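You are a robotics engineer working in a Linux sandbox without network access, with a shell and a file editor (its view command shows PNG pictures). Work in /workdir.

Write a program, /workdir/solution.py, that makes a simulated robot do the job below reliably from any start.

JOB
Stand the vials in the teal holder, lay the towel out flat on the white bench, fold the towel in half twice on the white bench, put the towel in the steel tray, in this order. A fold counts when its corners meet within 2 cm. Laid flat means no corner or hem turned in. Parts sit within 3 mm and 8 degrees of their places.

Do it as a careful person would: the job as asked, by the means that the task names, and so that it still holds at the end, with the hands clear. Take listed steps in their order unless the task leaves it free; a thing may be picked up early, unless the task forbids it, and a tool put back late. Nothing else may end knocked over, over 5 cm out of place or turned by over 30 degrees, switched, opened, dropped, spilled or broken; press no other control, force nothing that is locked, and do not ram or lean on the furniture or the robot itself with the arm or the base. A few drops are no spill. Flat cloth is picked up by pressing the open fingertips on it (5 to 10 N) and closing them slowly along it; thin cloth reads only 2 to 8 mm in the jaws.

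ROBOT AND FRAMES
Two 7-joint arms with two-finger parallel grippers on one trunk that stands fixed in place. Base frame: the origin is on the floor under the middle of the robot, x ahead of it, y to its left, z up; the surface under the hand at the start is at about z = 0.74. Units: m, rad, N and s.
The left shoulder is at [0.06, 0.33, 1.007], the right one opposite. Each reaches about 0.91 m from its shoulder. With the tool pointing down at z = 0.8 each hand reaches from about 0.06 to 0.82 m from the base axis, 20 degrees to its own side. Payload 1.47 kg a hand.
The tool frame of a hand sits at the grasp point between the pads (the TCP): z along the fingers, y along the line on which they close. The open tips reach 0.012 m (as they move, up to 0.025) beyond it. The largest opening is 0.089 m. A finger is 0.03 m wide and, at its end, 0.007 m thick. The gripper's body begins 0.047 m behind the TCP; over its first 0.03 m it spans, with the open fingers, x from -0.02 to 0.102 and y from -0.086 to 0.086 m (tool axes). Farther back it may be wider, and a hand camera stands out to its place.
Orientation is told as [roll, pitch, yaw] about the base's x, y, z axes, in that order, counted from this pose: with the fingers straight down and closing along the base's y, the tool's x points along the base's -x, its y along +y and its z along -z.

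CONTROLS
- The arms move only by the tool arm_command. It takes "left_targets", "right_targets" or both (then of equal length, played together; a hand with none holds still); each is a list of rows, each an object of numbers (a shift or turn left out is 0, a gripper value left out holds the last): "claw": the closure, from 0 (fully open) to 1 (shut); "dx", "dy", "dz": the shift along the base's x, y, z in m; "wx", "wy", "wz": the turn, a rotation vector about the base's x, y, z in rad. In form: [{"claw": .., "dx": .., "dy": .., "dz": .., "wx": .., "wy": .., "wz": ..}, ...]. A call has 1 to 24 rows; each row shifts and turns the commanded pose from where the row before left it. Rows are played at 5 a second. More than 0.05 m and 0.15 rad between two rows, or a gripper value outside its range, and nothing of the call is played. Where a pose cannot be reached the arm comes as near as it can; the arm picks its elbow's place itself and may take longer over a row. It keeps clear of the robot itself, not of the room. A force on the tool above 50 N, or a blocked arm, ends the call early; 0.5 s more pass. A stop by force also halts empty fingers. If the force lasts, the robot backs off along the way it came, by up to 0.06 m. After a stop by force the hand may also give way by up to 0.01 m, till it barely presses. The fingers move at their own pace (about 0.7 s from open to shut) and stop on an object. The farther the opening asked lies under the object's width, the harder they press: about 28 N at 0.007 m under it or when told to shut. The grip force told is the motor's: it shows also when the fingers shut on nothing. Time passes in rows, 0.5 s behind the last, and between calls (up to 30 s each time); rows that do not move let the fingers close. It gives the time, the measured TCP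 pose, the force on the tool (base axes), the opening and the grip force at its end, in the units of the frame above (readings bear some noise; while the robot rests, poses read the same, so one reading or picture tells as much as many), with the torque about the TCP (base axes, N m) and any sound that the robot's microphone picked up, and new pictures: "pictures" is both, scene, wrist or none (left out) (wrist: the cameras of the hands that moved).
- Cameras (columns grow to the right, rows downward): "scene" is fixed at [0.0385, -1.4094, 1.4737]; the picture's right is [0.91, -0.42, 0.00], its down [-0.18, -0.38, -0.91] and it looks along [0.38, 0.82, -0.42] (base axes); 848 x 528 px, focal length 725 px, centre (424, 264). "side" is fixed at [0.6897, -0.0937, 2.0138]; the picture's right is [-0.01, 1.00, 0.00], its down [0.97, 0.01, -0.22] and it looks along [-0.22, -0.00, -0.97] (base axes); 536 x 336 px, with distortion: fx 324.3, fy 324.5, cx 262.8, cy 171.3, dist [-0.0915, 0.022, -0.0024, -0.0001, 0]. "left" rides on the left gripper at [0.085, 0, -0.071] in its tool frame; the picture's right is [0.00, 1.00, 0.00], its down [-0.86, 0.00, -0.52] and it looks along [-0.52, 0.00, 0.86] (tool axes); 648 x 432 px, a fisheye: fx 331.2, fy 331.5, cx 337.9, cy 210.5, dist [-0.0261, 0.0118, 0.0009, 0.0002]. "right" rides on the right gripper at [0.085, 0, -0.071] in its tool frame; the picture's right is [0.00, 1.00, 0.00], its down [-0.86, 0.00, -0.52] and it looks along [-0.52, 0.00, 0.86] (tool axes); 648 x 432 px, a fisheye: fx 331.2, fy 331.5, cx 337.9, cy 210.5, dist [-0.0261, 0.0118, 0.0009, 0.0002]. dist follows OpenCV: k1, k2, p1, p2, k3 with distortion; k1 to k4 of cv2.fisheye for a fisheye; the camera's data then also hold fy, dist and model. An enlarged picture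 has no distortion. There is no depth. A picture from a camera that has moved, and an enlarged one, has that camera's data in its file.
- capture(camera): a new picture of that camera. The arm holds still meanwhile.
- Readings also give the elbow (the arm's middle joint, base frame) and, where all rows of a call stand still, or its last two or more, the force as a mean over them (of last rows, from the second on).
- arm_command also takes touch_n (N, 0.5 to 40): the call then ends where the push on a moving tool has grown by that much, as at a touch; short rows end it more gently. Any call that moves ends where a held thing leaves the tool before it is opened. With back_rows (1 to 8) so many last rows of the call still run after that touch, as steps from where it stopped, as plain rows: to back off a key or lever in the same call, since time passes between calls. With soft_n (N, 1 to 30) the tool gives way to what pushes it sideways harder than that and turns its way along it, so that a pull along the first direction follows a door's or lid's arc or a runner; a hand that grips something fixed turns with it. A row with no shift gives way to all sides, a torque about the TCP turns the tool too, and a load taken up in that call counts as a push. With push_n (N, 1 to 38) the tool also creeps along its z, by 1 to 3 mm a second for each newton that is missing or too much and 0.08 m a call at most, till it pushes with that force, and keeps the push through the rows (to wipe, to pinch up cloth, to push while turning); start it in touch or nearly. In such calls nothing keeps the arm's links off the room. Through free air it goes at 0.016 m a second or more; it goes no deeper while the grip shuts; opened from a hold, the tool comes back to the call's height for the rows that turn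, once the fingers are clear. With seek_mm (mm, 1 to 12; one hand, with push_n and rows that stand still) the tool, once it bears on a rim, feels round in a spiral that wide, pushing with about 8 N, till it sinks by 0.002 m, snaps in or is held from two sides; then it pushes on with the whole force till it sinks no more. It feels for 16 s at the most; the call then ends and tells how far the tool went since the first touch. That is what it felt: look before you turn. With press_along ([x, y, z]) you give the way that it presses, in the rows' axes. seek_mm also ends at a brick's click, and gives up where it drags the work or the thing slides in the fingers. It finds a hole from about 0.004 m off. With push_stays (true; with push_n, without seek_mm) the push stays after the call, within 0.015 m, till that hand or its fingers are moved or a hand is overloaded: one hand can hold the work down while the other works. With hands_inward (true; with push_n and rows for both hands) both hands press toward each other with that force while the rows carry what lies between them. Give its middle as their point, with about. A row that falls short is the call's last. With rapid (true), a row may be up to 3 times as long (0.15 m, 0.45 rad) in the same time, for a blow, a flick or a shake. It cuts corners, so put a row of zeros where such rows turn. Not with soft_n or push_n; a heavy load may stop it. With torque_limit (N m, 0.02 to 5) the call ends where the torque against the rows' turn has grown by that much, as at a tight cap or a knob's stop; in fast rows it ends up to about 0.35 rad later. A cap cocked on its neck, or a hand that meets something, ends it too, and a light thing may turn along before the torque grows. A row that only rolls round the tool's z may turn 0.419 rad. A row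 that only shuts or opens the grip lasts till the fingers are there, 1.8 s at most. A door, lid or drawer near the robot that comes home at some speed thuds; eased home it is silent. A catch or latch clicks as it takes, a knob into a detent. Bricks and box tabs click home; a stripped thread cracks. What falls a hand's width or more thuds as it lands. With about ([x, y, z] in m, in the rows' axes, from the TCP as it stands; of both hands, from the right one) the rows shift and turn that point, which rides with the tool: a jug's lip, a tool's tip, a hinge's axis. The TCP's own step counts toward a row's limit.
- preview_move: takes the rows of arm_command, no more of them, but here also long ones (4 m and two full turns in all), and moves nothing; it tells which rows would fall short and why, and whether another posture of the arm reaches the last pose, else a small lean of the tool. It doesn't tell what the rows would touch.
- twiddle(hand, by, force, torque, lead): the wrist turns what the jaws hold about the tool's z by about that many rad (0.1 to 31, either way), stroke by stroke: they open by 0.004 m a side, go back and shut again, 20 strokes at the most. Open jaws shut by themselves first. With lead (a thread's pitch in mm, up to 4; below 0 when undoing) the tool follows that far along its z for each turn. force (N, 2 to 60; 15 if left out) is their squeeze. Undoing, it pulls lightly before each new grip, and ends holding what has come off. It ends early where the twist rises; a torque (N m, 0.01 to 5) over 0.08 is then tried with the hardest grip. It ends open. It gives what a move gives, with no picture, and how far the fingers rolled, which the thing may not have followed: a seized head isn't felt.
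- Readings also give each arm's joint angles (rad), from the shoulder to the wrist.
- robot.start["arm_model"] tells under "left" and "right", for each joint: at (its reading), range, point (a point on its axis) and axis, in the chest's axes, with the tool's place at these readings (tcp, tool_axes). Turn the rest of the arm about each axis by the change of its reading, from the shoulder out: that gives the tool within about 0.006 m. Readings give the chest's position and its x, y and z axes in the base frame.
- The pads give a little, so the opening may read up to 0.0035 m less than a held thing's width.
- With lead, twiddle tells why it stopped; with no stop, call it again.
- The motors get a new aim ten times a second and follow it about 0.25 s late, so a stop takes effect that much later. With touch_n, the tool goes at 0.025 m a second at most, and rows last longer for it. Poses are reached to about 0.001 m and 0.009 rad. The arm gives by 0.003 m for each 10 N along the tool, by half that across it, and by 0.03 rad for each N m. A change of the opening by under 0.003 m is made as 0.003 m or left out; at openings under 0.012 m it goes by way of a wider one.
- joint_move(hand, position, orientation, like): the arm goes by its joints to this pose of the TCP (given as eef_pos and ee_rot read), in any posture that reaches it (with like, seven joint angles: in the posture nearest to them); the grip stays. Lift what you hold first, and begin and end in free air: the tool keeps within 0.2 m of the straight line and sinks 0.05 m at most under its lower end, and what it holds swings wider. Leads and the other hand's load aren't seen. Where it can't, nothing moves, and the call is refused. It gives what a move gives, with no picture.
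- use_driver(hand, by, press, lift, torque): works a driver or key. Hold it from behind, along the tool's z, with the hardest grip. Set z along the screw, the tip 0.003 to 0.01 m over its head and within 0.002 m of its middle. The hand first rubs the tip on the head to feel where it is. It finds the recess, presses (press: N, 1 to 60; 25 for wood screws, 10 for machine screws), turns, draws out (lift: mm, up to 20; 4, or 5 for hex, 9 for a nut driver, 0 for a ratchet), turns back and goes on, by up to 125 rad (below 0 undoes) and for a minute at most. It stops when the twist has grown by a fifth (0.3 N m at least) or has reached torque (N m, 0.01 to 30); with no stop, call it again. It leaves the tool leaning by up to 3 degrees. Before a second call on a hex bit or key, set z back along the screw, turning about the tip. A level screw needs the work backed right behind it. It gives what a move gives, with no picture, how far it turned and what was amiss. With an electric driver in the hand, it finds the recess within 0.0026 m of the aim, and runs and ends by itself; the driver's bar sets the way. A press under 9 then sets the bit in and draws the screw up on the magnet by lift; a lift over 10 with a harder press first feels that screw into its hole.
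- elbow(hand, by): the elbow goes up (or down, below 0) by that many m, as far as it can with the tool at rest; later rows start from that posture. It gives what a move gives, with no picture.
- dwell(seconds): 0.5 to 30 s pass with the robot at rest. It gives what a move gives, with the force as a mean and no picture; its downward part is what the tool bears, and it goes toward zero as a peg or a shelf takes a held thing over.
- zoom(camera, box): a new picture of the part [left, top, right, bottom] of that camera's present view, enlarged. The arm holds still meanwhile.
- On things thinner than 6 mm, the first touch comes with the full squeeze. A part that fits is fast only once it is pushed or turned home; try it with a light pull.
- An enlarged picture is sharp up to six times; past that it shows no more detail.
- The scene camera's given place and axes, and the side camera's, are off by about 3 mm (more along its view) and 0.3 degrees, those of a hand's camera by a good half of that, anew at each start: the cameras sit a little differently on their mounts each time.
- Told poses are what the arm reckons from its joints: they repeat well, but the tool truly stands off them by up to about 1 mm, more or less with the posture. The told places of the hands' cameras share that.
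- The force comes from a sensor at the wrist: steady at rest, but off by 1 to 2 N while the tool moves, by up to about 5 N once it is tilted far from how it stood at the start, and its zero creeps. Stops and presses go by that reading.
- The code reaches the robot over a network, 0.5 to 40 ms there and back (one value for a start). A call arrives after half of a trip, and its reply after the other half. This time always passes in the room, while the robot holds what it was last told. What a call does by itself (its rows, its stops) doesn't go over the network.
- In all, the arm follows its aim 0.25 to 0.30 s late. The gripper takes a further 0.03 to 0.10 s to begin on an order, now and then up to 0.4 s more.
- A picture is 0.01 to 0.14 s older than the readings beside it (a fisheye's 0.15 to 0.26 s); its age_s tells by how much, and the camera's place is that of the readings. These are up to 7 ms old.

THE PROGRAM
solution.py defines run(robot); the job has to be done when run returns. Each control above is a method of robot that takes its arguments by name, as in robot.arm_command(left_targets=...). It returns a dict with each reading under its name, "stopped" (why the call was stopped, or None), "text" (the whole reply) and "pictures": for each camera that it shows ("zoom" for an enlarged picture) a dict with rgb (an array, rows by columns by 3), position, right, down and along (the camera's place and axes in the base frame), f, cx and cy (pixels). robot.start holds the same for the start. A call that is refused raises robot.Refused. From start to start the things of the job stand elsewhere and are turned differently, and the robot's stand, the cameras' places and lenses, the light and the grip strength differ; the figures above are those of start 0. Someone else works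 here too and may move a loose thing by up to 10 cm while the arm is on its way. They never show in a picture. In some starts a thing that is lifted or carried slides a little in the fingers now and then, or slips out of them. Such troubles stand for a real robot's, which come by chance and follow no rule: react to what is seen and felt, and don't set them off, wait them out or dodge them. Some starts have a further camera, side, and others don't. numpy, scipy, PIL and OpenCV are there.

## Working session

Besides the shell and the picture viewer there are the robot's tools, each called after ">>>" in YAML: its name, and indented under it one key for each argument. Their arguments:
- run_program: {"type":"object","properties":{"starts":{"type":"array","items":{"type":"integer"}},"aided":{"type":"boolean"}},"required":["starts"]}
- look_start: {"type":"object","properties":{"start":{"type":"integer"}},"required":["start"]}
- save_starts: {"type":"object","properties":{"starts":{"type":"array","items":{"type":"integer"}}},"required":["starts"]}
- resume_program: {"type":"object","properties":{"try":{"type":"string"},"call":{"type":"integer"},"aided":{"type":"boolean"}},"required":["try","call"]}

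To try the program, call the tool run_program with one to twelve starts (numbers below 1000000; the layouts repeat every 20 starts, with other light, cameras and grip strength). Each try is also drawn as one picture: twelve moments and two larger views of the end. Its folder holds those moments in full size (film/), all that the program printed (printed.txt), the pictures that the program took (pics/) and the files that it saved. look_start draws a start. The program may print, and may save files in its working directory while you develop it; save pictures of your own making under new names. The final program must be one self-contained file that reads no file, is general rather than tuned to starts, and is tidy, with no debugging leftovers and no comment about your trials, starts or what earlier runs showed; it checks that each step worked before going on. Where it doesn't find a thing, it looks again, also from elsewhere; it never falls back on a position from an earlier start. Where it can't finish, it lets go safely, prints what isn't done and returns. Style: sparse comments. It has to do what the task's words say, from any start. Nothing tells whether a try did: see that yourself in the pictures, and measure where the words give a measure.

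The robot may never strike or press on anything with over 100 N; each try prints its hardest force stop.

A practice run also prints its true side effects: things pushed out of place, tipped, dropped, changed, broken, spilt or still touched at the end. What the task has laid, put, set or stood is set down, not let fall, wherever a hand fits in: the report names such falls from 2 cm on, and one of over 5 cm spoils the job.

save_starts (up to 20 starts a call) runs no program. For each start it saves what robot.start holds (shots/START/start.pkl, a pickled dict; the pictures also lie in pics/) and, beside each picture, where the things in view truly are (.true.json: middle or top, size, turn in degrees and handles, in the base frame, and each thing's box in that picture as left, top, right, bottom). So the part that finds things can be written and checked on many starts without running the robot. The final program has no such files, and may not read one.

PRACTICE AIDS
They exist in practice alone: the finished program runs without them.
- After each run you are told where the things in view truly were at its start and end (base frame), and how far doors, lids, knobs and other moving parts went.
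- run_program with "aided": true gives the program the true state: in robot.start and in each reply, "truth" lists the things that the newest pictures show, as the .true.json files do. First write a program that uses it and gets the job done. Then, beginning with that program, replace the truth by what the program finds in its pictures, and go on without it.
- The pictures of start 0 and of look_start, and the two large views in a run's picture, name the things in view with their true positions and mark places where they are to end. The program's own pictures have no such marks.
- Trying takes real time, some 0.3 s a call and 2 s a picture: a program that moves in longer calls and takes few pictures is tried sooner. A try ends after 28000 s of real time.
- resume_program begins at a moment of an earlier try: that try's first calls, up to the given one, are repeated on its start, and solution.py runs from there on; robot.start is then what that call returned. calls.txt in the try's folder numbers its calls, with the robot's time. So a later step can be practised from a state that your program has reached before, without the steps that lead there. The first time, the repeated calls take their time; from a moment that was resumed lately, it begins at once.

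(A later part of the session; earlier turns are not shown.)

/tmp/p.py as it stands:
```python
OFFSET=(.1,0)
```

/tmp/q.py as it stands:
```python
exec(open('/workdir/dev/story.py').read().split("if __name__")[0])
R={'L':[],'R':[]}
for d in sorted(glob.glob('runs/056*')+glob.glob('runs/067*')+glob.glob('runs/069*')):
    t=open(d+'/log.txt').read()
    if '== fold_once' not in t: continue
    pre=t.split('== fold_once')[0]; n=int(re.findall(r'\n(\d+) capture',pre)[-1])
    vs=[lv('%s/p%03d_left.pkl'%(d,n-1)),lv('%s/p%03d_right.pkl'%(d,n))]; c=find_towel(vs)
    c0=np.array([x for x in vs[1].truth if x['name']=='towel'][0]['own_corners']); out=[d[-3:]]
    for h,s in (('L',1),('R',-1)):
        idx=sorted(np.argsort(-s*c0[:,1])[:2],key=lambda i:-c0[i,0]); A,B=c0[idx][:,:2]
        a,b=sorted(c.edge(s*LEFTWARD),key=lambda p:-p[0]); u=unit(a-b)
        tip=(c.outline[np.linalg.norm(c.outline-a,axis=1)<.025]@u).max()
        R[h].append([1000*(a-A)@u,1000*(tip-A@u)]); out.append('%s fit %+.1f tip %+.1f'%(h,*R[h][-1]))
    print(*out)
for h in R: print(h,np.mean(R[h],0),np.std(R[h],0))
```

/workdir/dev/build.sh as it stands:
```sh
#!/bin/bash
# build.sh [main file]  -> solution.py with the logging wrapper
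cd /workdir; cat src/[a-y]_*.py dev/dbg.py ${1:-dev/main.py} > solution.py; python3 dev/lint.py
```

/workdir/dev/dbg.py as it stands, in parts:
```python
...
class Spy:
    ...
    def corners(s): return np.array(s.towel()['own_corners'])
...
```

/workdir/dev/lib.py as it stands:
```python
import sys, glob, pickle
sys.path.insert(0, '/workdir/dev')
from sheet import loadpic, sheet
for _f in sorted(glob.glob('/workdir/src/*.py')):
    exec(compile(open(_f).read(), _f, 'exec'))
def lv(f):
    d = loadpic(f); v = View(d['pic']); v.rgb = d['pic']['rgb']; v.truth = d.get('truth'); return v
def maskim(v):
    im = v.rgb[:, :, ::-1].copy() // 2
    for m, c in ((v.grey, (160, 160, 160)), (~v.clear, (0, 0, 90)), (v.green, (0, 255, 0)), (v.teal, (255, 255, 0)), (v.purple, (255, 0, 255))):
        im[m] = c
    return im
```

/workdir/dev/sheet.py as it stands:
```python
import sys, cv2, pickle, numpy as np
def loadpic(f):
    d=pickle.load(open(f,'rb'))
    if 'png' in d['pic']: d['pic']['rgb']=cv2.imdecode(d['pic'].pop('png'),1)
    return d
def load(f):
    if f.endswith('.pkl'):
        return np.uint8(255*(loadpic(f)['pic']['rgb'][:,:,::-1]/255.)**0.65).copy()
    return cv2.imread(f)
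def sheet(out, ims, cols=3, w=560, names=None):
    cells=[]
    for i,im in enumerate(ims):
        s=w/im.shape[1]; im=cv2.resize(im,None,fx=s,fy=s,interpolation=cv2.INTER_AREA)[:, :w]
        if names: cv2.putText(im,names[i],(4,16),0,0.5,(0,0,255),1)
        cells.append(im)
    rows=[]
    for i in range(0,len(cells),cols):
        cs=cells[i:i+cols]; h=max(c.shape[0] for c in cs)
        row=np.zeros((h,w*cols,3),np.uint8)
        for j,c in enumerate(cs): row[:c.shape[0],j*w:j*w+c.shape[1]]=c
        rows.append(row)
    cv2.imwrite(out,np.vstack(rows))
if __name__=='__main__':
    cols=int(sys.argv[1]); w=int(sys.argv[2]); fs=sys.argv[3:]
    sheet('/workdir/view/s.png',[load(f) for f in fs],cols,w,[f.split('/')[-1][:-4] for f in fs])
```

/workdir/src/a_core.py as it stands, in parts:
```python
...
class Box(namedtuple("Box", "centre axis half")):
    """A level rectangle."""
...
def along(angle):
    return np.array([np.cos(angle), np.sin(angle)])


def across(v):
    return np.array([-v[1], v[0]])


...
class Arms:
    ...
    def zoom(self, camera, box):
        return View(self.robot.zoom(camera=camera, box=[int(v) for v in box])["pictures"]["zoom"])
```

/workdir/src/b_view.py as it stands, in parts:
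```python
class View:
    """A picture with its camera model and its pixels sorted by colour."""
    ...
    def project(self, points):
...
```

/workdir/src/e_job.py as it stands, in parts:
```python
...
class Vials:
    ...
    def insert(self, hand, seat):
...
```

View /workdir/view/s.png

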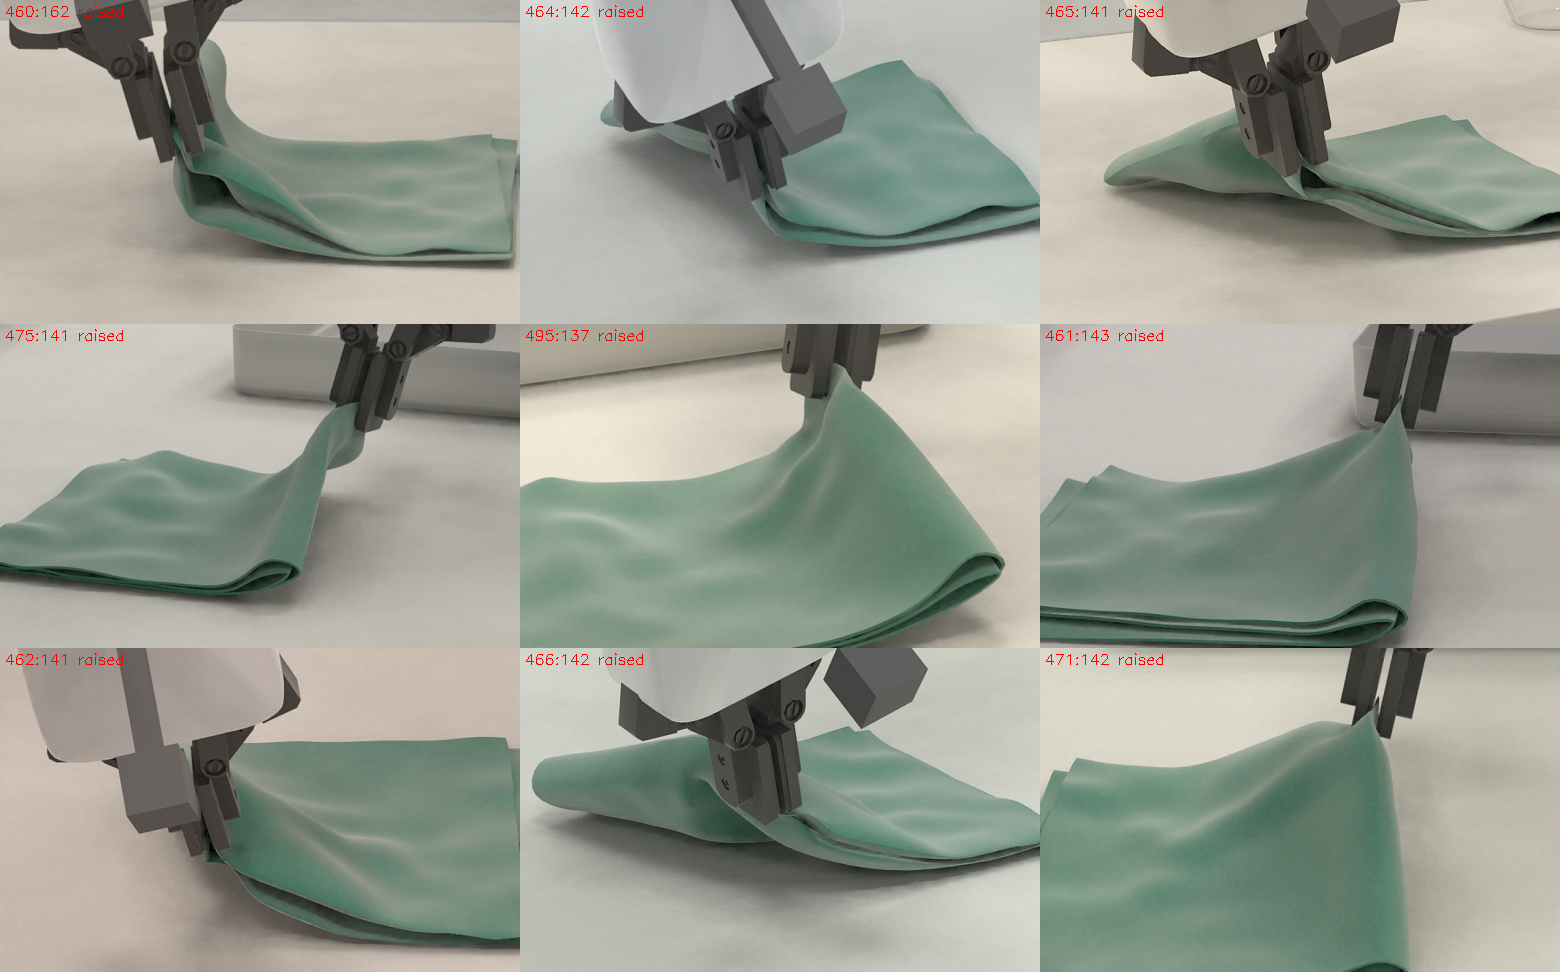

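```bash
cd /workdir; cat dev/xp.sh; awk '/== stow/{f=1} f' runs/070_start461/log.txt | head -16 | cut -c1-200; for s in 466 471 462; do awk '/== stow/{f=1} f' runs/070_start$s/log.txt | grep -B2 -m1 take | cut -c1-160; done
```

```text
#!/bin/bash
cd /workdir; echo "$1" > /tmp/q.py; cat ${X:-dev/x6.py} /tmp/p.py /tmp/q.py > /tmp/m.py; dev/build.sh /tmp/m.py | grep -v LOOKOUTS; true
  # == stow
134 arm_command 2s t=251.6 R n9 [0.4931,-0.0674,0.8487] r[-0.11,-0.0,1.7] F[0.2,0.0,0.1] w0.0382 g0 j7 2.04 
135 capture 1s {'camera': 'right'} [[0.657,0.095,0.751],[0.649,0.092,0.755],[0.652,0.098,0.741],[0.653,0.104,0.741]] open 0.26 top 0.759
  # take right [ 0.4928 -0.0808] [ 0.4911 -0.083 ] -4.58 [0.109  0.0149]
136 arm_command 3s t=253.2 R n5 [0.4928,-0.0665,0.7667] r[-0.11,-0.0,1.7] F[-0.2,-0.2,2.0] w0.0382 g0 j7 2.02 
137 arm_command 3s t=254.0 R n1 [0.493,-0.0664,0.7666] r[-0.11,-0.0,1.7] F[-1.2,-1.1,6.6] w0.0386 g2 j7 2.02 
138 arm_command 5s t=255.1 R n1 [0.4937,-0.0656,0.7669] r[-0.11,-0.0,1.71] F[-0.3,0.2,5.6] w0.0222 g3 j7 2.01 
139 arm_command 6s t=256.3 R n1 [0.4939,-0.0647,0.7671] r[-0.12,0.0,1.71] F[-1.0,0.2,6.8] w0.0133 g5 j7 2.03 
140 arm_command 28s t=261.8 R n1 [0.4942,-0.0647,0.768] r[-0.12,-0.01,1.71] F[-0.3,0.7,6.8] w0.0062 g10 j7 2.02 
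141 arm_command 9s t=263.7 R n4 [0.4929,-0.0667,0.7973] r[-0.11,-0.0,1.71] F[0.2,0.0,0.1] w0.0023 g26 j7 2.02 
  # widths [0.0023]
142 arm_command 11s t=265.4 R n5 [0.4984,-0.0678,0.8063] r[-0.24,-0.2,1.74] F[-0.1,0.5,-0.1] w0.0023 g26 j7 1.72 
143 zoom 1s {'camera': 'scene','box': [274,227,382,307]} [[0.649,0.079,0.75],[0.64,0.076,0.754],[0.646,0.087,0.741],[0.648,0.093,0.741]] open 0.25 top 0.799
  #   peek raised 143 [0.016, 0.0023]
  #   TRUE n143 open 0.25 top 0.799 [[0.649, 0.079, 0.75], [0.64, 0.076, 0.754], [0.646, 0.087, 0.741], [0.648, 0.093, 0.741]] d [6, 10, 12, 17, 18, 23]
144 capture 2s {'camera': 'left'} [[0.649,0.079,0.75],[0.64,0.076,0.754],[0.646,0.087,0.741],[0.648,0.093,0.741]] open 0.25 top 0.799
133 arm_command 2s t=247.8 R n9 [0.4967,-0.0725,0.8483] r[-0.12,0.0,1.65] F[0.6,-0.7,-0.3] w0.0384 g0 j7 2.16 
134 capture 1s {'camera': 'right'} [[0.663,0.097,0.748],[0.653,0.1,0.752],[0.66,0.097,0.741],[0.662,0.102,0.742]] open 0.26 top 0.755
  # take right [ 0.4953 -0.0876] [ 0.4937 -0.0867] -4.64 [0.1097 0.008 ]
133 arm_command 2s t=253.1 R n9 [0.543,-0.0703,0.8477] r[-0.11,-0.01,1.57] F[0.1,0.0,-0.1] w0.0380 g0 j7 2.25 
134 capture 1s {'camera': 'right'} [[0.721,0.09,0.745],[0.711,0.096,0.752],[0.717,0.092,0.741],[0.718,0.097,0.742]] open 0.25 top 0.754
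  # take right [ 0.5415 -0.0845] [ 0.5415 -0.083 ] -4.71 [0.11   0.0003]
132 arm_command 2s t=245.9 R n9 [0.4936,-0.0712,0.8486] r[-0.11,0.0,1.62] F[-0.2,0.2,0.2] w0.0384 g0 j7 2.17 
133 capture 1s {'camera': 'right'} [[0.664,0.095,0.744],[0.657,0.101,0.749],[0.658,0.099,0.741],[0.663,0.101,0.742]] open 0.27 top 0.756
  # take right [ 0.4904 -0.0853] [ 0.4904 -0.0838] -4.66 [0.1099 0.0055]
```

```bash
cd /workdir && SKIP=3 COLS=5 python3 dev/story.py runs/070_start484 runs/070_start491; grep -E "#" runs/070_start484/log.txt | sed -n 12,50p | cut -c1-220; grep -E "#" runs/070_start491/log.txt | tail -14 | cut -c1-220
```

```text
  # stock [] [] 3
  # cloth share 0.221 whole 1 ragged 0.028 sides [0.156 0.131 0.214 0.175] missing [0.008 0.    0.004 0.01 ] quad [[0.594, 0.324], [0.496, 0.202], [0.535, 0.077], [0.713, 0.195]]
  #   TRUE n45 open 0.24 top 0.813 [[0.573, 0.168, 0.741], [0.523, 0.067, 0.75], [0.646, 0.221, 0.741], [0.596, 0.336, 0.741]] d [90, 113, 125, 170, 197, 279]
  # == spread
  # corners [([0.594, 0.333], 1.34), ([0.527, 0.071], 1.54), ([0.581, 0.083], 1.82), ([0.703, 0.196], 1.98), ([0.491, 0.186], 2.06), ([0.632, 0.137], 2.44)]
  # spot [0.596 0.   ] pair {'left': array([0.5937, 0.3332]), 'right': array([0.5274, 0.0711])} False
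  # NOTE diag
  # take left [0.5937 0.3332] [0.5946 0.3364] 4.84 [0. 0.]
  # take right [0.5274 0.0711] [0.5255 0.0687] -5.22 [0. 0.]
  # widths [0.003, 0.0]
  # widths [0.003, 0.0]
  # widths [0.003, 0.0]
  # cloth share 0.256 whole 1 ragged 0.028 sides [0.191 0.139 0.227 0.184] missing [0.01  0.007 0.009 0.005] quad [[0.589, 0.336], [0.48, 0.179], [0.533, 0.051], [0.708, 0.196]]
  #   TRUE n73 open 0.28 top 0.803 [[0.576, 0.154, 0.742], [0.529, 0.037, 0.742], [0.646, 0.22, 0.741], [0.611, 0.34, 0.741]] d [96, 125, 126, 189, 217, 314]
  # corners [([0.611, 0.333], 1.19), ([0.531, 0.039], 1.67), ([0.703, 0.192], 1.91), ([0.581, 0.065], 2.2), ([0.487, 0.182], 2.35), ([0.638, 0.133], 2.43), ([0.499, 0.104], 2.56)]
  # spot [0.596 0.   ] pair {'left': array([0.6109, 0.3332]), 'right': array([0.5314, 0.0388])} False
  # NOTE diag
  # take left [0.6109 0.3332] [0.6127 0.3379] 4.38 [0. 0.]
  # take right [0.5314 0.0388] [0.5317 0.0366] -5.01 [0. 0.]
  # widths [0.0033, 0.0007]
  # widths [0.0033, 0.0007]
  # widths [0.0033, 0.0]
  # cloth share 0.279 whole 1 ragged 0.031 sides [0.208 0.151 0.216 0.19 ] missing [0.026 0.011 0.013 0.002] quad [[0.58, 0.355], [0.484, 0.17], [0.559, 0.039], [0.697, 0.205]]
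  #   TRUE n100 open 0.30 top 0.800 [[0.586, 0.139, 0.742], [0.539, 0.014, 0.741], [0.647, 0.22, 0.741], [0.61, 0.345, 0.741]] d [101, 130, 134, 207, 233, 339]
  # corners [([0.611, 0.337], 1.06), ([0.539, 0.017], 1.65), ([0.705, 0.196], 1.91), ([0.591, 0.049], 2.27), ([0.655, 0.133], 2.47), ([0.509, 0.084], 2.55)]
  # NOTE shake
  # take left [0.5391 0.0168] [0.5366 0.0198] 4.38 [-0.  0.]
  # widths [0.0011]
  # widths [0.0022]
  # cloth share 0.385 whole 1 ragged 0.038 sides [0.312 0.176 0.228 0.208] missing [0.015 0.016 0.021 0.037] quad [[0.752, 0.212], [0.457, 0.107], [0.516, -0.058], [0.736, 0.006]]
  #   TRUE n132 open 0.40 top 0.780 [[0.588, 0.059, 0.741], [0.793, 0.144, 0.741], [0.552, 0.008, 0.763], [0.487, -0.038, 0.741]] d [66, 83, 140, 222, 278, 356]
  # corners [([0.771, 0.131], 1.61), ([0.493, -0.037], 1.75), ([0.461, 0.089], 1.87), ([0.752, 0.197], 1.99), ([0.648, -0.045], 2.23)]
  # spot [0.598 0.   ] pair {'left': array([0.7523, 0.1972]), 'right': array([ 0.4934, -0.0369])} False
  # NOTE diag
  # take left [0.7523 0.1972] [0.7562 0.2011] 4.36 [0. 0.]
  # take right [ 0.4934 -0.0369] [ 0.4845 -0.0344] -2.29 [0. 0.]
  # widths [0.0041, 0.0022]
  # apart 0.3699921595377125 [-0.1 -1.2 -0.4] [-0.7  1.1 -0.7] 0.0037 0.0022
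  # cloth share 0.388 whole 1 ragged 0.029 sides [0.171 0.184 0.305 0.177] missing [0.051 0.008 0.003 0.019] quad [[0.588, 0.159], [0.584, -0.011], [0.751, -0.09], [0.756, 0.214]]
  #   TRUE n86 open 0.99 top 0.761 [[0.366, -0.213, 0.741], [0.711, -0.213, 0.741], [0.708, 0.142, 0.741], [0.365, 0.137, 0.761]] d [344, 345, 351, 355, 493, 493]
  # strip place [0.542 0.01 ] [1. 0.]
  # middle [None, -0.006000000000000002] 0.001999999999999995
  # take left [0.5282 0.1411] [0.5282 0.1431] 4.73 [ 0. -0.]
  # middle [-0.0005000000000000004, -0.011500000000000003] -0.0010000000000000009
  # take right [ 0.5343 -0.213 ] [ 0.5343 -0.212 ] -1.55 [-0.  0.]
  # widths [0.0028, 0.0028]
  # apart 0.3300505128168209 [-0.1 -0.1  0.1] [ 0.3 -0.2 -0.4] 0.0028 0.0028
  # strip [None, array([0.7195, 0.0975]), array([ 0.7185, -0.0775])]
  #   TRUE n105 open 0.50 top 0.764 [[0.363, 0.098, 0.742], [0.361, 0.096, 0.741], [0.717, 0.097, 0.741], [0.716, 0.089, 0.764]] d [3, 24, 354, 354, 356, 356]
  # cloth share 0.491 whole 1 ragged 0.003 sides [0.356 0.177 0.356 0.178] missing [0.007 0.002 0.003 0.004] quad [[0.718, 0.101], [0.362, 0.099], [0.36, -0.078], [0.717, -0.077]]
  #   TRUE n109 open 0.50 top 0.764 [[0.363, 0.098, 0.742], [0.361, 0.096, 0.741], [0.717, 0.097, 0.741], [0.716, 0.089, 0.764]] d [3, 24, 354, 354, 356, 356]
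  # FAILED the towel did not come to lie as it should
  # real 513.7694683074951
```

```bash
cd /workdir && sed -n '/== spread/,/^66 /p' runs/070_start484/log.txt | grep -v "#" | sed -E 's/ j7 \S+//g; s/arm_command [0-9]+s//' | cut -c1-190; echo; sed -n '/== spread/,/widths/p' runs/070_start464/log.txt | grep -v "#" | sed -E 's/ j7 \S+//g; s/arm_command [0-9]+s//' | cut -c1-190; for d in runs/069* runs/070*; do echo -n "${d: -3} "; sed -n '/== spread/,/apart\|cloth share/p' $d/log.txt | grep -E "widths|take right" | tr -d '#' | tr '\n' ' '; echo; done
```

```text
46  t=80.1 L n9 [0.596,0.3178,0.8491] r[-0.01,0.0,-1.45] F[-0.1,-0.1,0.3] w0.0396 g0 R n9 [0.5487,0.1103,0.848] r[0.0,-0.0,1.07] F[-0.3,0.2,-0.5] w0.0400 g0 
47 capture 2s {'camera': 'left'} [[0.573,0.168,0.741],[0.523,0.067,0.75],[0.646,0.221,0.741],[0.596,0.336,0.741]] open 0.24 top 0.813
48 capture 2s {'camera': 'right'} [[0.573,0.168,0.741],[0.523,0.067,0.75],[0.646,0.221,0.741],[0.596,0.336,0.741]] open 0.24 top 0.813
49  t=81.9 L n5 [0.5973,0.32,0.7654] r[0.0,-0.0,-1.44] F[-0.8,-0.2,3.9] w0.0400 g0 R n5 [0.5472,0.1082,0.7687] r[0.0,-0.01,1.06] F[-1.9,-0.8,8.0] w0.0403 g2 
50  t=82.7 L n1 [0.5973,0.32,0.7654] r[0.0,-0.0,-1.44] F[-0.6,0.1,4.8] w0.0400 g1 R n1 [0.5469,0.1083,0.7687] r[0.0,-0.01,1.06] F[-1.4,-0.8,7.5] w0.0403 g1 
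51  t=83.5 L n1 [0.5974,0.3201,0.7653] r[0.0,-0.0,-1.44] F[-1.3,0.2,6.5] w0.0400 g1 R n1 [0.5468,0.1083,0.7687] r[0.0,-0.01,1.06] F[-1.6,-0.8,7.3] w0.0403 g0 
52  t=84.6 L n1 [0.598,0.3203,0.7661] r[0.01,-0.01,-1.44] F[-1.9,-0.7,8.4] w0.0241 g1 R n1 [0.5463,0.1096,0.77] r[0.0,-0.0,1.07] F[-1.1,0.6,7.6] w0.0237 g1 
53  t=86.0 L n1 [0.5981,0.3198,0.7661] r[0.01,-0.01,-1.43] F[-0.4,-0.8,7.6] w0.0111 g0 R n1 [0.5466,0.1095,0.7699] r[0.0,-0.01,1.07] F[-1.6,0.9,8.3] w0.0115 g1 
54  t=91.6 L n1 [0.5975,0.3199,0.7657] r[0.01,-0.01,-1.43] F[-1.4,-0.5,7.7] w0.0030 g6 R n1 [0.5467,0.1093,0.7693] r[0.0,-0.0,1.07] F[-1.7,1.0,6.9] w0.0015 g1 
55  t=93.6 L n4 [0.5962,0.3207,0.7971] r[0.0,-0.0,-1.43] F[-0.2,-0.1,0.0] w0.0030 g6 R n4 [0.5466,0.107,0.7967] r[-0.0,0.0,1.07] F[-0.1,0.2,-0.1] w0.0000 g22 
56  t=94.8 L n3 [0.5967,0.3202,0.7725] r[0.01,-0.0,-1.43] F[0.1,0.4,0.1] w0.0030 g6 R n3 [0.5464,0.1073,0.7718] r[-0.0,0.0,1.07] F[-0.7,-0.1,0.1] w0.0000 g23 
57  t=96.2 R n4 [0.543,0.0995,0.7686] r[0.0,-0.01,1.06] F[-1.8,-0.7,8.5] w0.0403 g1 
58  t=97.0 R n1 [0.5432,0.0993,0.7688] r[0.0,-0.01,1.06] F[-1.4,-0.5,7.2] w0.0403 g1 
59  t=98.2 R n1 [0.542,0.1009,0.7699] r[0.01,-0.01,1.07] F[-1.3,0.8,8.4] w0.0241 g1 
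60  t=99.4 R n1 [0.5417,0.1013,0.77] r[0.0,-0.01,1.07] F[-1.5,0.8,7.9] w0.0126 g0 
61  t=100.8 R n1 [0.5423,0.1001,0.769] r[0.0,-0.01,1.07] F[-1.0,0.9,6.4] w0.0000 g22 
62  t=102.2 L n4 [0.5965,0.3203,0.7999] r[0.01,-0.0,-1.43] F[-0.2,-0.2,-0.3] w0.0030 g6 R n4 [0.5417,0.0982,0.7952] r[0.0,0.0,1.07] F[-0.3,0.0,-0.4] w0.0000 g23 
63  t=103.4 L n3 [0.5969,0.3203,0.7721] r[0.01,-0.0,-1.43] F[0.1,-0.3,0.0] w0.0030 g6 R n3 [0.5419,0.0984,0.7728] r[0.0,0.0,1.07] F[-0.3,0.4,-0.1] w0.0000 g23 
64  t=104.8 R n4 [0.5386,0.0911,0.7685] r[0.01,-0.0,1.07] F[-1.8,-1.0,7.4] w0.0403 g1 
65  t=106.0 R n1 [0.5378,0.0928,0.7696] r[0.0,-0.0,1.07] F[-1.5,0.6,8.1] w0.0233 g1 
66  t=107.1 R n1 [0.5376,0.0926,0.7695] r[0.0,-0.01,1.07] F[-1.6,0.6,7.9] w0.0107 g1 

45  t=78.5 R n8 [0.5138,-0.0017,1.1403] r[-0.0,0.0,-2.1] F[0.5,0.5,-0.1] w0.0160 g0 
46  t=80.9 L n9 [0.5977,0.3166,0.8484] r[0.0,0.0,-1.54] F[-0.4,-0.3,0.0] w0.0405 g0 R n9 [0.5471,0.1103,0.8485] r[-0.0,0.0,-2.1] F[0.2,0.3,-0.2] w0.0399 g0 
47 capture 2s {'camera': 'left'} [[0.573,0.168,0.741],[0.523,0.067,0.75],[0.646,0.221,0.741],[0.596,0.336,0.741]] open 0.24 top 0.813
48 capture 2s {'camera': 'right'} [[0.573,0.168,0.741],[0.523,0.067,0.75],[0.646,0.221,0.741],[0.596,0.336,0.741]] open 0.24 top 0.813
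49  t=82.6 L n5 [0.5995,0.3208,0.7652] r[0.0,-0.0,-1.55] F[-0.5,0.0,3.2] w0.0405 g0 R n5 [0.535,0.1072,0.7689] r[-0.01,0.0,-2.1] F[-1.2,-0.2,7.6] w0.0408 g1 
50  t=83.3 L n1 [0.6003,0.3206,0.765] r[0.0,-0.0,-1.55] F[-1.4,-0.2,7.0] w0.0408 g1 R n1 [0.535,0.1072,0.7689] r[-0.01,0.0,-2.1] F[-1.1,0.2,7.4] w0.0408 g2 
51  t=84.2 L n1 [0.6009,0.321,0.7657] r[0.0,-0.01,-1.55] F[-1.5,0.0,7.9] w0.0252 g0 R n1 [0.5354,0.1077,0.7703] r[0.0,0.0,-2.1] F[-1.0,0.6,8.8] w0.0252 g1 
52  t=89.7 L n1 [0.6006,0.3208,0.7661] r[0.0,-0.01,-1.55] F[-1.3,-0.3,7.3] w0.0133 g1 R n1 [0.5352,0.1082,0.7705] r[-0.0,0.01,-2.09] F[-1.3,1.0,8.9] w0.0133 g2 
53  t=91.0 L n1 [0.5999,0.3208,0.7649] r[0.0,-0.01,-1.54] F[-1.1,-0.6,5.7] w0.0024 g28 R n1 [0.5352,0.1081,0.7703] r[-0.0,0.01,-2.1] F[-0.8,1.4,7.6] w0.0015 g28 
54  t=92.4 L n4 [0.5985,0.3215,0.798] r[-0.0,-0.01,-1.54] F[-0.3,-0.3,-0.4] w0.0024 g28 R n4 [0.5352,0.105,0.7957] r[-0.0,-0.0,-2.1] F[0.0,0.8,-0.3] w0.0015 g28 
444    take right [0.5254 0.0711] [0.5242 0.0695] -5.22 [0. 0.]    widths [0.0019, 0.0012]    widths [0.0019, 0.0]    widths [0.0019, 0.0] 
449    take right [0.4277 0.0708] [0.4161 0.0685] -2.0 [0. 0.]    widths [0.002, 0.0024] 
450    take right [0.4254 0.1671] [0.4166 0.1669] -2.02 [0. 0.]    widths [0.0027, 0.0019] 
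451    take right [0.5774 0.1211] [0.565  0.1181] -2.12 [0.0521 0.0854]    widths [0.0021, 0.0021] 
452    take right [0.428  0.0688] [0.4248 0.0668] -5.09 [0. 0.]    widths [0.002, 0.002] 
453    take right [0.4234 0.0711] [0.4131 0.0679] -2.1 [0. 0.]    widths [0.0032, 0.0021] 
454    take right [0.4211 0.1748] [0.4112 0.1654] -2.07 [0. 0.]    widths [0.0024, 0.0016] 
455    take right [0.5774 0.1208] [0.5732 0.1163] -5.22 [0.0485 0.0875]    widths [0.0035, 0.0]    widths [0.0035, 0.0]    widths [0.0035, 0.0] 
456    take right [0.4214 0.0731] [0.4106 0.0653] -2.06 [0. 0.]    widths [0.0027, 0.0016] 
457    take right [0.4234 0.1691] [0.4149 0.1668] -2.06 [0. 0.]    widths [0.0024, 0.002] 
458    take right [0.4254 0.1748] [0.4101 0.1639] -2.09 [0. 0.]    widths [0.0029, 0.0015] 
459    take right [0.4774 0.2228] [0.4673 0.2167] -2.03 [0.0537 0.1073]    widths [0.002, 0.002] 
460    take right [0.4231 0.0751] [0.4089 0.0676] -2.14 [0. 0.]    widths [0.0029, 0.0014] 
461    take right [0.4274 0.1708] [0.4162 0.1661] -2.01 [0. 0.]    widths [0.0027, 0.0016] 
462    take right [0.4257 0.1688] [0.4152 0.1646] -1.98 [0. 0.]    widths [0.002, 0.002] 
464    take right [0.5254 0.0731] [0.5126 0.0667] -2.1 [0. 0.]    widths [0.0024, 0.0015] 
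465    take right [0.4254 0.0748] [0.4133 0.0651] -2.03 [0. 0.]    widths [0.0028, 0.002] 
466    take right [0.4774 0.0688] [0.4665 0.0666] -2.05 [0. 0.]    widths [0.0021, 0.0015] 
471    take right [0.5731 0.1231] [0.5626 0.1193] -2.16 [0.0447 0.0663]    widths [0.0017, 0.0021] 
475    take right [0.5737 0.1211] [0.5659 0.1199] -2.1 [0.0404 0.069 ]    widths [0.0023, 0.0027] 
479 
484    take right [0.5274 0.0711] [0.5255 0.0687] -5.22 [0. 0.]    widths [0.003, 0.0]    widths [0.003, 0.0]    widths [0.003, 0.0] 
491    take right [0.5734 0.1211] [0.5644 0.1196] -2.12 [0.042  0.0681]    widths [0.0028, 0.0021] 
495    take right [0.5757 0.1211] [0.5644 0.1171] -2.08 [0.0392 0.0697]    widths [0.0019, 0.0019] 
```

```bash
cd /workdir && ls runs/070_start484/*.pkl | head -30 | tr '\n' ' '; python3 dev/sheet.py 2 760 runs/070_start484/p048_right.pkl runs/070_start484/p076_right.pkl runs/070_start491/p105_left.pkl runs/070_start491/p087_zoom.pkl
```

```text
runs/070_start484/p002_left.pkl runs/070_start484/p003_right.pkl runs/070_start484/p007_right.pkl runs/070_start484/p012_right.pkl runs/070_start484/p017_right.pkl runs/070_start484/p022_right.pkl runs/070_start484/p028_right.pkl runs/070_start484/p033_right.pkl runs/070_start484/p038_left.pkl runs/070_start484/p039_right.pkl runs/070_start484/p044_left.pkl runs/070_start484/p045_right.pkl runs/070_start484/p047_left.pkl runs/070_start484/p048_right.pkl runs/070_start484/p072_left.pkl runs/070_start484/p073_right.pkl runs/070_start484/p075_left.pkl runs/070_start484/p076_right.pkl runs/070_start484/p099_left.pkl runs/070_start484/p100_right.pkl runs/070_start484/p105_left.pkl runs/070_start484/p131_left.pkl runs/070_start484/p132_right.pkl runs/070_start484/p135_left.pkl runs/070_start484/p136_right.pkl runs/070_start484/p151_left.pkl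 runs/070_start484/p152_right.pkl runs/070_start484/p155_left.pkl runs/070_start484/p156_right.pkl runs/070_start484/p171_left.pkl Traceback (most recent call last):
  File "/workdir/dev/sheet.py", line 25, in <module>
    sheet('/workdir/view/s.png',[load(f) for f in fs],cols,w,[f.split('/')[-1][:-4] for f in fs])
                                 ~~~~^^^
  File "/workdir/dev/sheet.py", line 8, in load
    return np.uint8(255*(loadpic(f)['pic']['rgb'][:,:,::-1]/255.)**0.65).copy()
                         ~~~~~~~^^^
  File "/workdir/dev/sheet.py", line 3, in loadpic
    d=pickle.load(open(f,'rb'))
                  ~~~~^^^^^^^^
FileNotFoundError: [Errno 2] No such file or directory: 'runs/070_start491/p087_zoom.pkl'
```

```bash
cd /workdir && cat dev/lib.py; cat > /tmp/v.py <<'E'
import sys; sys.path.insert(0,'/workdir/dev')
from lib import *
from sheet import *
ims=[]
for f in ['runs/070_start484/p048_right.pkl','runs/070_start464/p048_right.pkl']:
    im=load(f); v=View(loadpic(f)['pic'])
    im=cv2.resize(im,None,fx=3,fy=3,interpolation=cv2.INTER_CUBIC)
    for c,col in (((.5472,.1082),(0,0,255)),((.535,.1072),(255,0,0))):
        o=along(-2.08)
        for s in (1,-1):
            b=Box(np.array(c)+s*.0235*across(o),o,np.array([.015,.0035]))
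            P=v.project(np.c_[b.corners(),np.full(4,.745)])*3
            cv2.polylines(im,[np.int32(P)],True,col,1)
    ims.append(im[150:950,500:1550])
ims.append(cv2.resize(load('runs/070_start491/p105_left.pkl'),(1050,800)))
import glob
ims.append(cv2.resize(load(sorted(glob.glob('runs/070_start491/p*zoom.pkl'))[0]),(1050,800)))
sheet('/workdir/view/s.png',ims,2,760,['484','464','491 strip','491 flat'])
E
python3 /tmp/v.py
```

```text
import sys, glob, pickle
sys.path.insert(0, '/workdir/dev')
from sheet import loadpic, sheet
for _f in sorted(glob.glob('/workdir/src/*.py')):
    exec(compile(open(_f).read(), _f, 'exec'))
def lv(f):
    d = loadpic(f); v = View(d['pic']); v.rgb = d['pic']['rgb']; v.truth = d.get('truth'); return v
def maskim(v):
    im = v.rgb[:, :, ::-1].copy() // 2
    for m, c in ((v.grey, (160, 160, 160)), (~v.clear, (0, 0, 90)), (v.green, (0, 255, 0)), (v.teal, (255, 255, 0)), (v.purple, (255, 0, 255))):
        im[m] = c
    return im
```

View /workdir/view/s.png

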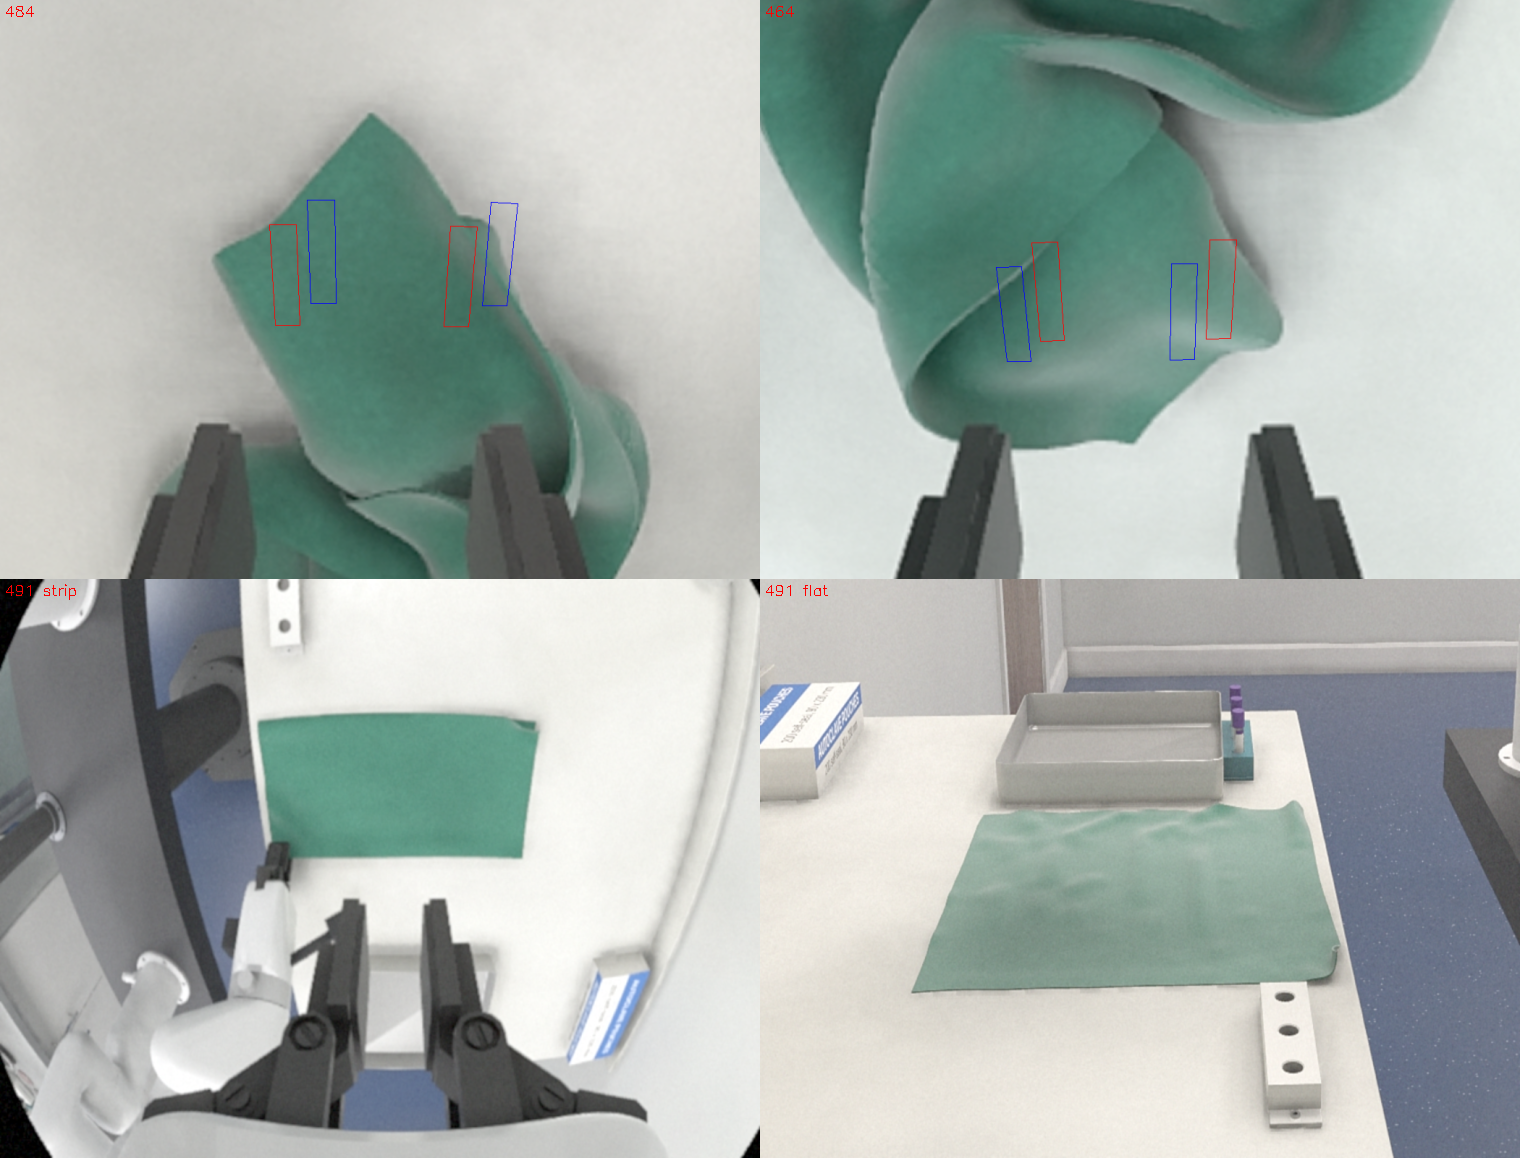

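```bash
cd /workdir && grep -l "stock" runs/*/log.txt | wc -l; for f in $(grep -l "stock" runs/*/log.txt); do d=$(dirname $f); s=${d##*start}; n=$(sed '/== spread/q' $f | grep -c "left the tool"); echo -n "$s($((s%20))):$n "; done; echo; echo towel; grep -H "left the tool" runs/*/log.txt | grep -v "w0.014" | sed -E 's/ r\[[^]]*\]//g; s/ j7 \S+//g' | cut -c1-200 | tail -30
```

```text
60
100(0):0 101(1):0 102(2):0 103(3):0 104(4):0 105(5):0 106(6):0 107(7):0 108(8):0 109(9):0 111(11):0 119(19):0 280(0):0 281(1):0 282(2):0 284(4):0 285(5):0 286(6):0 287(7):0 291(11):0 295(15):0 299(19):0 303(3):0 308(8):1 320(0):0 321(1):0 322(2):0 324(4):0 325(5):0 326(6):0 327(7):0 331(11):0 335(15):0 339(19):0 343(3):0 348(8):1 444(4):0 449(9):0 450(10):0 451(11):0 452(12):0 453(13):0 454(14):0 455(15):0 456(16):0 457(17):0 458(18):0 459(19):0 460(0):0 461(1):0 462(2):0 464(4):0 465(5):0 466(6):0 471(11):0 475(15):0 479(19):1 484(4):0 491(11):0 495(15):0 
towel
runs/027_start165/log.txt:39 arm_command 5s t=72.6 L n3 [0.6283,0.2283,0.791] F[0.0,-0.2,-0.1] w0.0000 R n3 [0.403,0.0011,0.791] F[0.4,-0.6,0.0] w0.0008  !! stopped in row 3 (right hand): the held thi
runs/027_start165/log.txt:56 arm_command 6s t=96.8 L n3 [0.6275,0.2318,0.7904] F[0.1,-0.5,-0.1] w0.0008 R n3 [0.4011,0.005,0.7906] F[0.0,-0.2,-0.1] w0.0015  !! stopped in row 3 (left hand): the held t
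runs/027_start166/log.txt:42 arm_command 6s t=71.4 L n3 [0.6718,0.2236,0.7913] F[-0.5,0.3,0.2] w0.0000 R n3 [0.4401,0.0034,0.7894] F[-0.2,0.1,-0.1] w0.0000  !! stopped in row 3 (right hand): the held 
runs/027_start166/log.txt:60 arm_command 5s t=99.4 L n3 [0.441,-0.0111,0.7912] F[-1.0,0.1,-0.2] w0.0000 R n3 [0.6763,-0.2259,0.7888] F[-0.2,-0.2,-0.1] w0.0017  !! stopped in row 3 (left hand): the hel
runs/027_start166/log.txt:77 arm_command 4s t=123.5 L n3 [0.6602,0.2348,0.7911] F[-0.6,0.2,-0.6] w0.0000 R n3 [0.4356,0.0013,0.7903] F[-0.1,-0.1,-0.2] w0.0000  !! stopped in row 3 (left hand): the hel
runs/027_start167/log.txt:97 arm_command 7s t=165.4 L n18 [0.4528,0.222,1.1246] F[-0.3,0.5,0.0] w0.0012 R n18 [0.4525,-0.145,1.1249] F[0.1,0.1,-0.2] w0.0000 {'touch_n': 3.0} !! stopped in row 7 (right
runs/027_start167/log.txt:126 arm_command 14s t=223.5 L n12 [0.5174,0.1759,1.0587] F[0.0,0.2,-0.5] w0.0093 R n12 [0.4789,-0.1,1.0578] F[0.1,-0.5,0.3] w0.0000  !! stopped in row 10 (right hand): the he
runs/027_start171/log.txt:43 arm_command 6s t=65.5 L n3 [0.6711,0.2723,0.7901] F[-0.3,0.2,0.0] w0.0016 R n3 [0.4384,0.0586,0.789] F[0.0,-0.1,-0.1] w0.0000  !! stopped in row 3 (right hand): the held t
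runs/027_start171/log.txt:61 arm_command 5s t=88.0 L n3 [0.4375,0.0451,0.7908] F[-0.2,0.1,-0.2] w0.0000 R n3 [0.6613,-0.1731,0.7892] F[-0.1,0.0,-0.5] w0.0020  !! stopped in row 3 (left hand): the held
runs/027_start171/log.txt:79 arm_command 5s t=115.2 L n3 [0.6683,0.2792,0.7887] F[-0.2,-0.1,-0.2] w0.0000 R n3 [0.4307,0.0616,0.7894] F[-0.2,-0.2,-0.3] w0.0000  !! stopped in row 3 (right hand): the h
runs/027_start175/log.txt:55 arm_command 7s t=87.4 L n3 [0.6684,0.2608,0.7912] F[0.2,0.4,0.0] w0.0031 R n3 [0.4585,0.0215,0.7925] F[0.1,0.1,0.0] w0.0000  !! stopped in row 3 (right hand): the held thi
runs/027_start179/log.txt:132 arm_command 6s t=231.2 L n3 [0.6915,0.2281,0.7898] F[-0.1,0.2,-0.4] w0.0027 R n3 [0.5072,-0.0361,0.7925] F[-0.1,-0.5,0.2] w0.0000  !! stopped in row 3 (right hand): the h
runs/027_start184/log.txt:45 arm_command 6s t=78.1 L n3 [0.6259,0.2369,0.7906] F[-0.1,0.2,0.1] w0.0021 R n3 [0.3852,0.0316,0.7906] F[0.0,-0.3,-0.2] w0.0000  !! stopped in row 3 (right hand): the held 
runs/027_start184/log.txt:62 arm_command 6s t=104.7 L n3 [0.6226,0.2501,0.7905] F[-0.4,-0.1,0.0] w0.0000 R n3 [0.3837,0.0341,0.7905] F[0.1,-0.3,-0.2] w0.0010  !! stopped in row 3 (left hand): the held
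runs/027_start184/log.txt:80 arm_command 5s t=131.0 L n3 [0.6229,0.2536,0.789] F[-0.2,-0.1,-0.4] w0.0000 R n3 [0.3798,0.0381,0.7898] F[0.1,-0.3,-0.2] w0.0000  !! stopped in row 3 (right hand): the hel
runs/028_start211/log.txt:136 arm_command 15s t=215.1 L n1 [0.459,0.0374,0.7671] F[0.0,0.4,2.0] w0.0112 R n1 [0.4614,-0.1069,0.7696] F[-0.1,-0.2,2.0] w0.0109  !! stopped in row 1 (left hand): the held
runs/029_start241/log.txt:96 arm_command 9s t=177.1 R n2 [0.6475,-0.1095,0.7735] F[0.1,0.1,0.4] w0.0000  !! stopped in row 2 (right hand): the held thing left the tool; the commanded pose is now the m
runs/037_start281/log.txt:60 arm_command 12s t=106.1 L n9 [0.4992,0.4198,0.7973] F[-0.6,-0.2,-0.2] w0.0028 g5 R n9 [0.4273,0.1895,0.7949] F[-0.2,0.1,-0.3] w0.0000 g0  !! stopped in row 9 (right hand):
runs/037_start287/log.txt:139 arm_command 14s t=252.3 L n9 [0.4148,0.1071,0.7922] F[0.0,-0.3,0.3] w0.0032 g23 R n9 [0.4071,-0.0331,0.7928] F[-0.8,0.6,-0.6] w0.0000 g19  !! stopped in row 9 (right hand
runs/037_start299/log.txt:144 arm_command 24s t=267.8 L n9 [0.4529,0.1528,0.792] F[-0.5,0.2,0.0] w0.0048 g28 R n9 [0.4536,0.004,0.7915] F[0.0,0.2,0.1] w0.0000 g0  !! stopped in row 9 (right hand): the
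runs/037_start308/log.txt:31 arm_command 5s t=54.8 R n20 [0.2745,-0.1523,0.8586] F[0.0,-0.7,-0.2] w0.0000 g23  !! stopped in row 12 (right hand): the held thing left the tool; the commanded pose is no
runs/045_start348/log.txt:31 arm_command 5s t=52.7 R n20 [0.2756,-0.1876,0.8593] F[-0.4,0.1,-0.2] w0.0000 g18  !! stopped in row 13 (right hand): the held thing left the tool; the commanded pose is no
runs/046_start228/log.txt:11 arm_command 4s t=148.3 L n7 [0.5007,0.0752,0.7675] F[0.1,-0.2,0.2] w0.0476 g0 R n7 [0.5001,-0.0708,0.7675] F[-0.2,0.1,0.4] w0.0473 g0  !! stopped in row 1 (right hand): th
runs/052_start320/log.txt:14 arm_command 8s t=204.6 L n5 [0.3539,0.0681,0.7795] F[-0.4,-0.2,1.2] w0.0496 g0  !! stopped in row 5 (right hand): the held thing left the tool; the commanded pose is now t
runs/053_start320/log.txt:16 arm_command 18s t=213.0 L n12 [0.3719,0.066,0.7864] F[-0.2,0.2,0.6] w0.0800 g0  !! stopped in row 12 (right hand): the held thing left the tool; the commanded pose is now 
runs/053_start320/log.txt:18 arm_command 3s t=213.7 L n8 [0.3678,0.0649,0.7853] F[-0.4,0.2,0.7] w0.0696 g0  !! stopped in row 1 (right hand): the held thing left the tool; the commanded pose is now th
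runs/056_start375/log.txt:122 arm_command 5s t=208.5 L n4 [0.6958,0.1301,0.7951] F[0.3,-0.3,0.3] w0.0029 g8 R n4 [0.6988,-0.174,0.7955] F[0.1,0.1,0.0] w0.0000 g17  !! stopped in row 4 (right hand): th
runs/056_start375/log.txt:129 arm_command 4s t=220.7 L n4 [0.6961,0.1308,0.7967] F[0.1,-0.3,0.3] w0.0029 g8 R n4 [0.6949,-0.1707,0.7942] F[0.5,0.5,-0.2] w0.0000 g17  !! stopped in row 4 (right hand): 
runs/069_start452/log.txt:131 arm_command 7s t=235.7 R n1 [0.4935,-0.0709,0.767] F[0.1,-0.1,1.4] w0.0240 g0  !! stopped in row 1 (right hand): the held thing left the tool; the commanded pose is now t
runs/070_start479/log.txt:24 arm_command 5s t=42.0 L n20 [0.3266,-0.0885,0.8586] F[0.1,-0.1,0.0] w0.0000 g23  !! stopped in row 14 (left hand): the held thing left the tool; the commanded pose is now 
```

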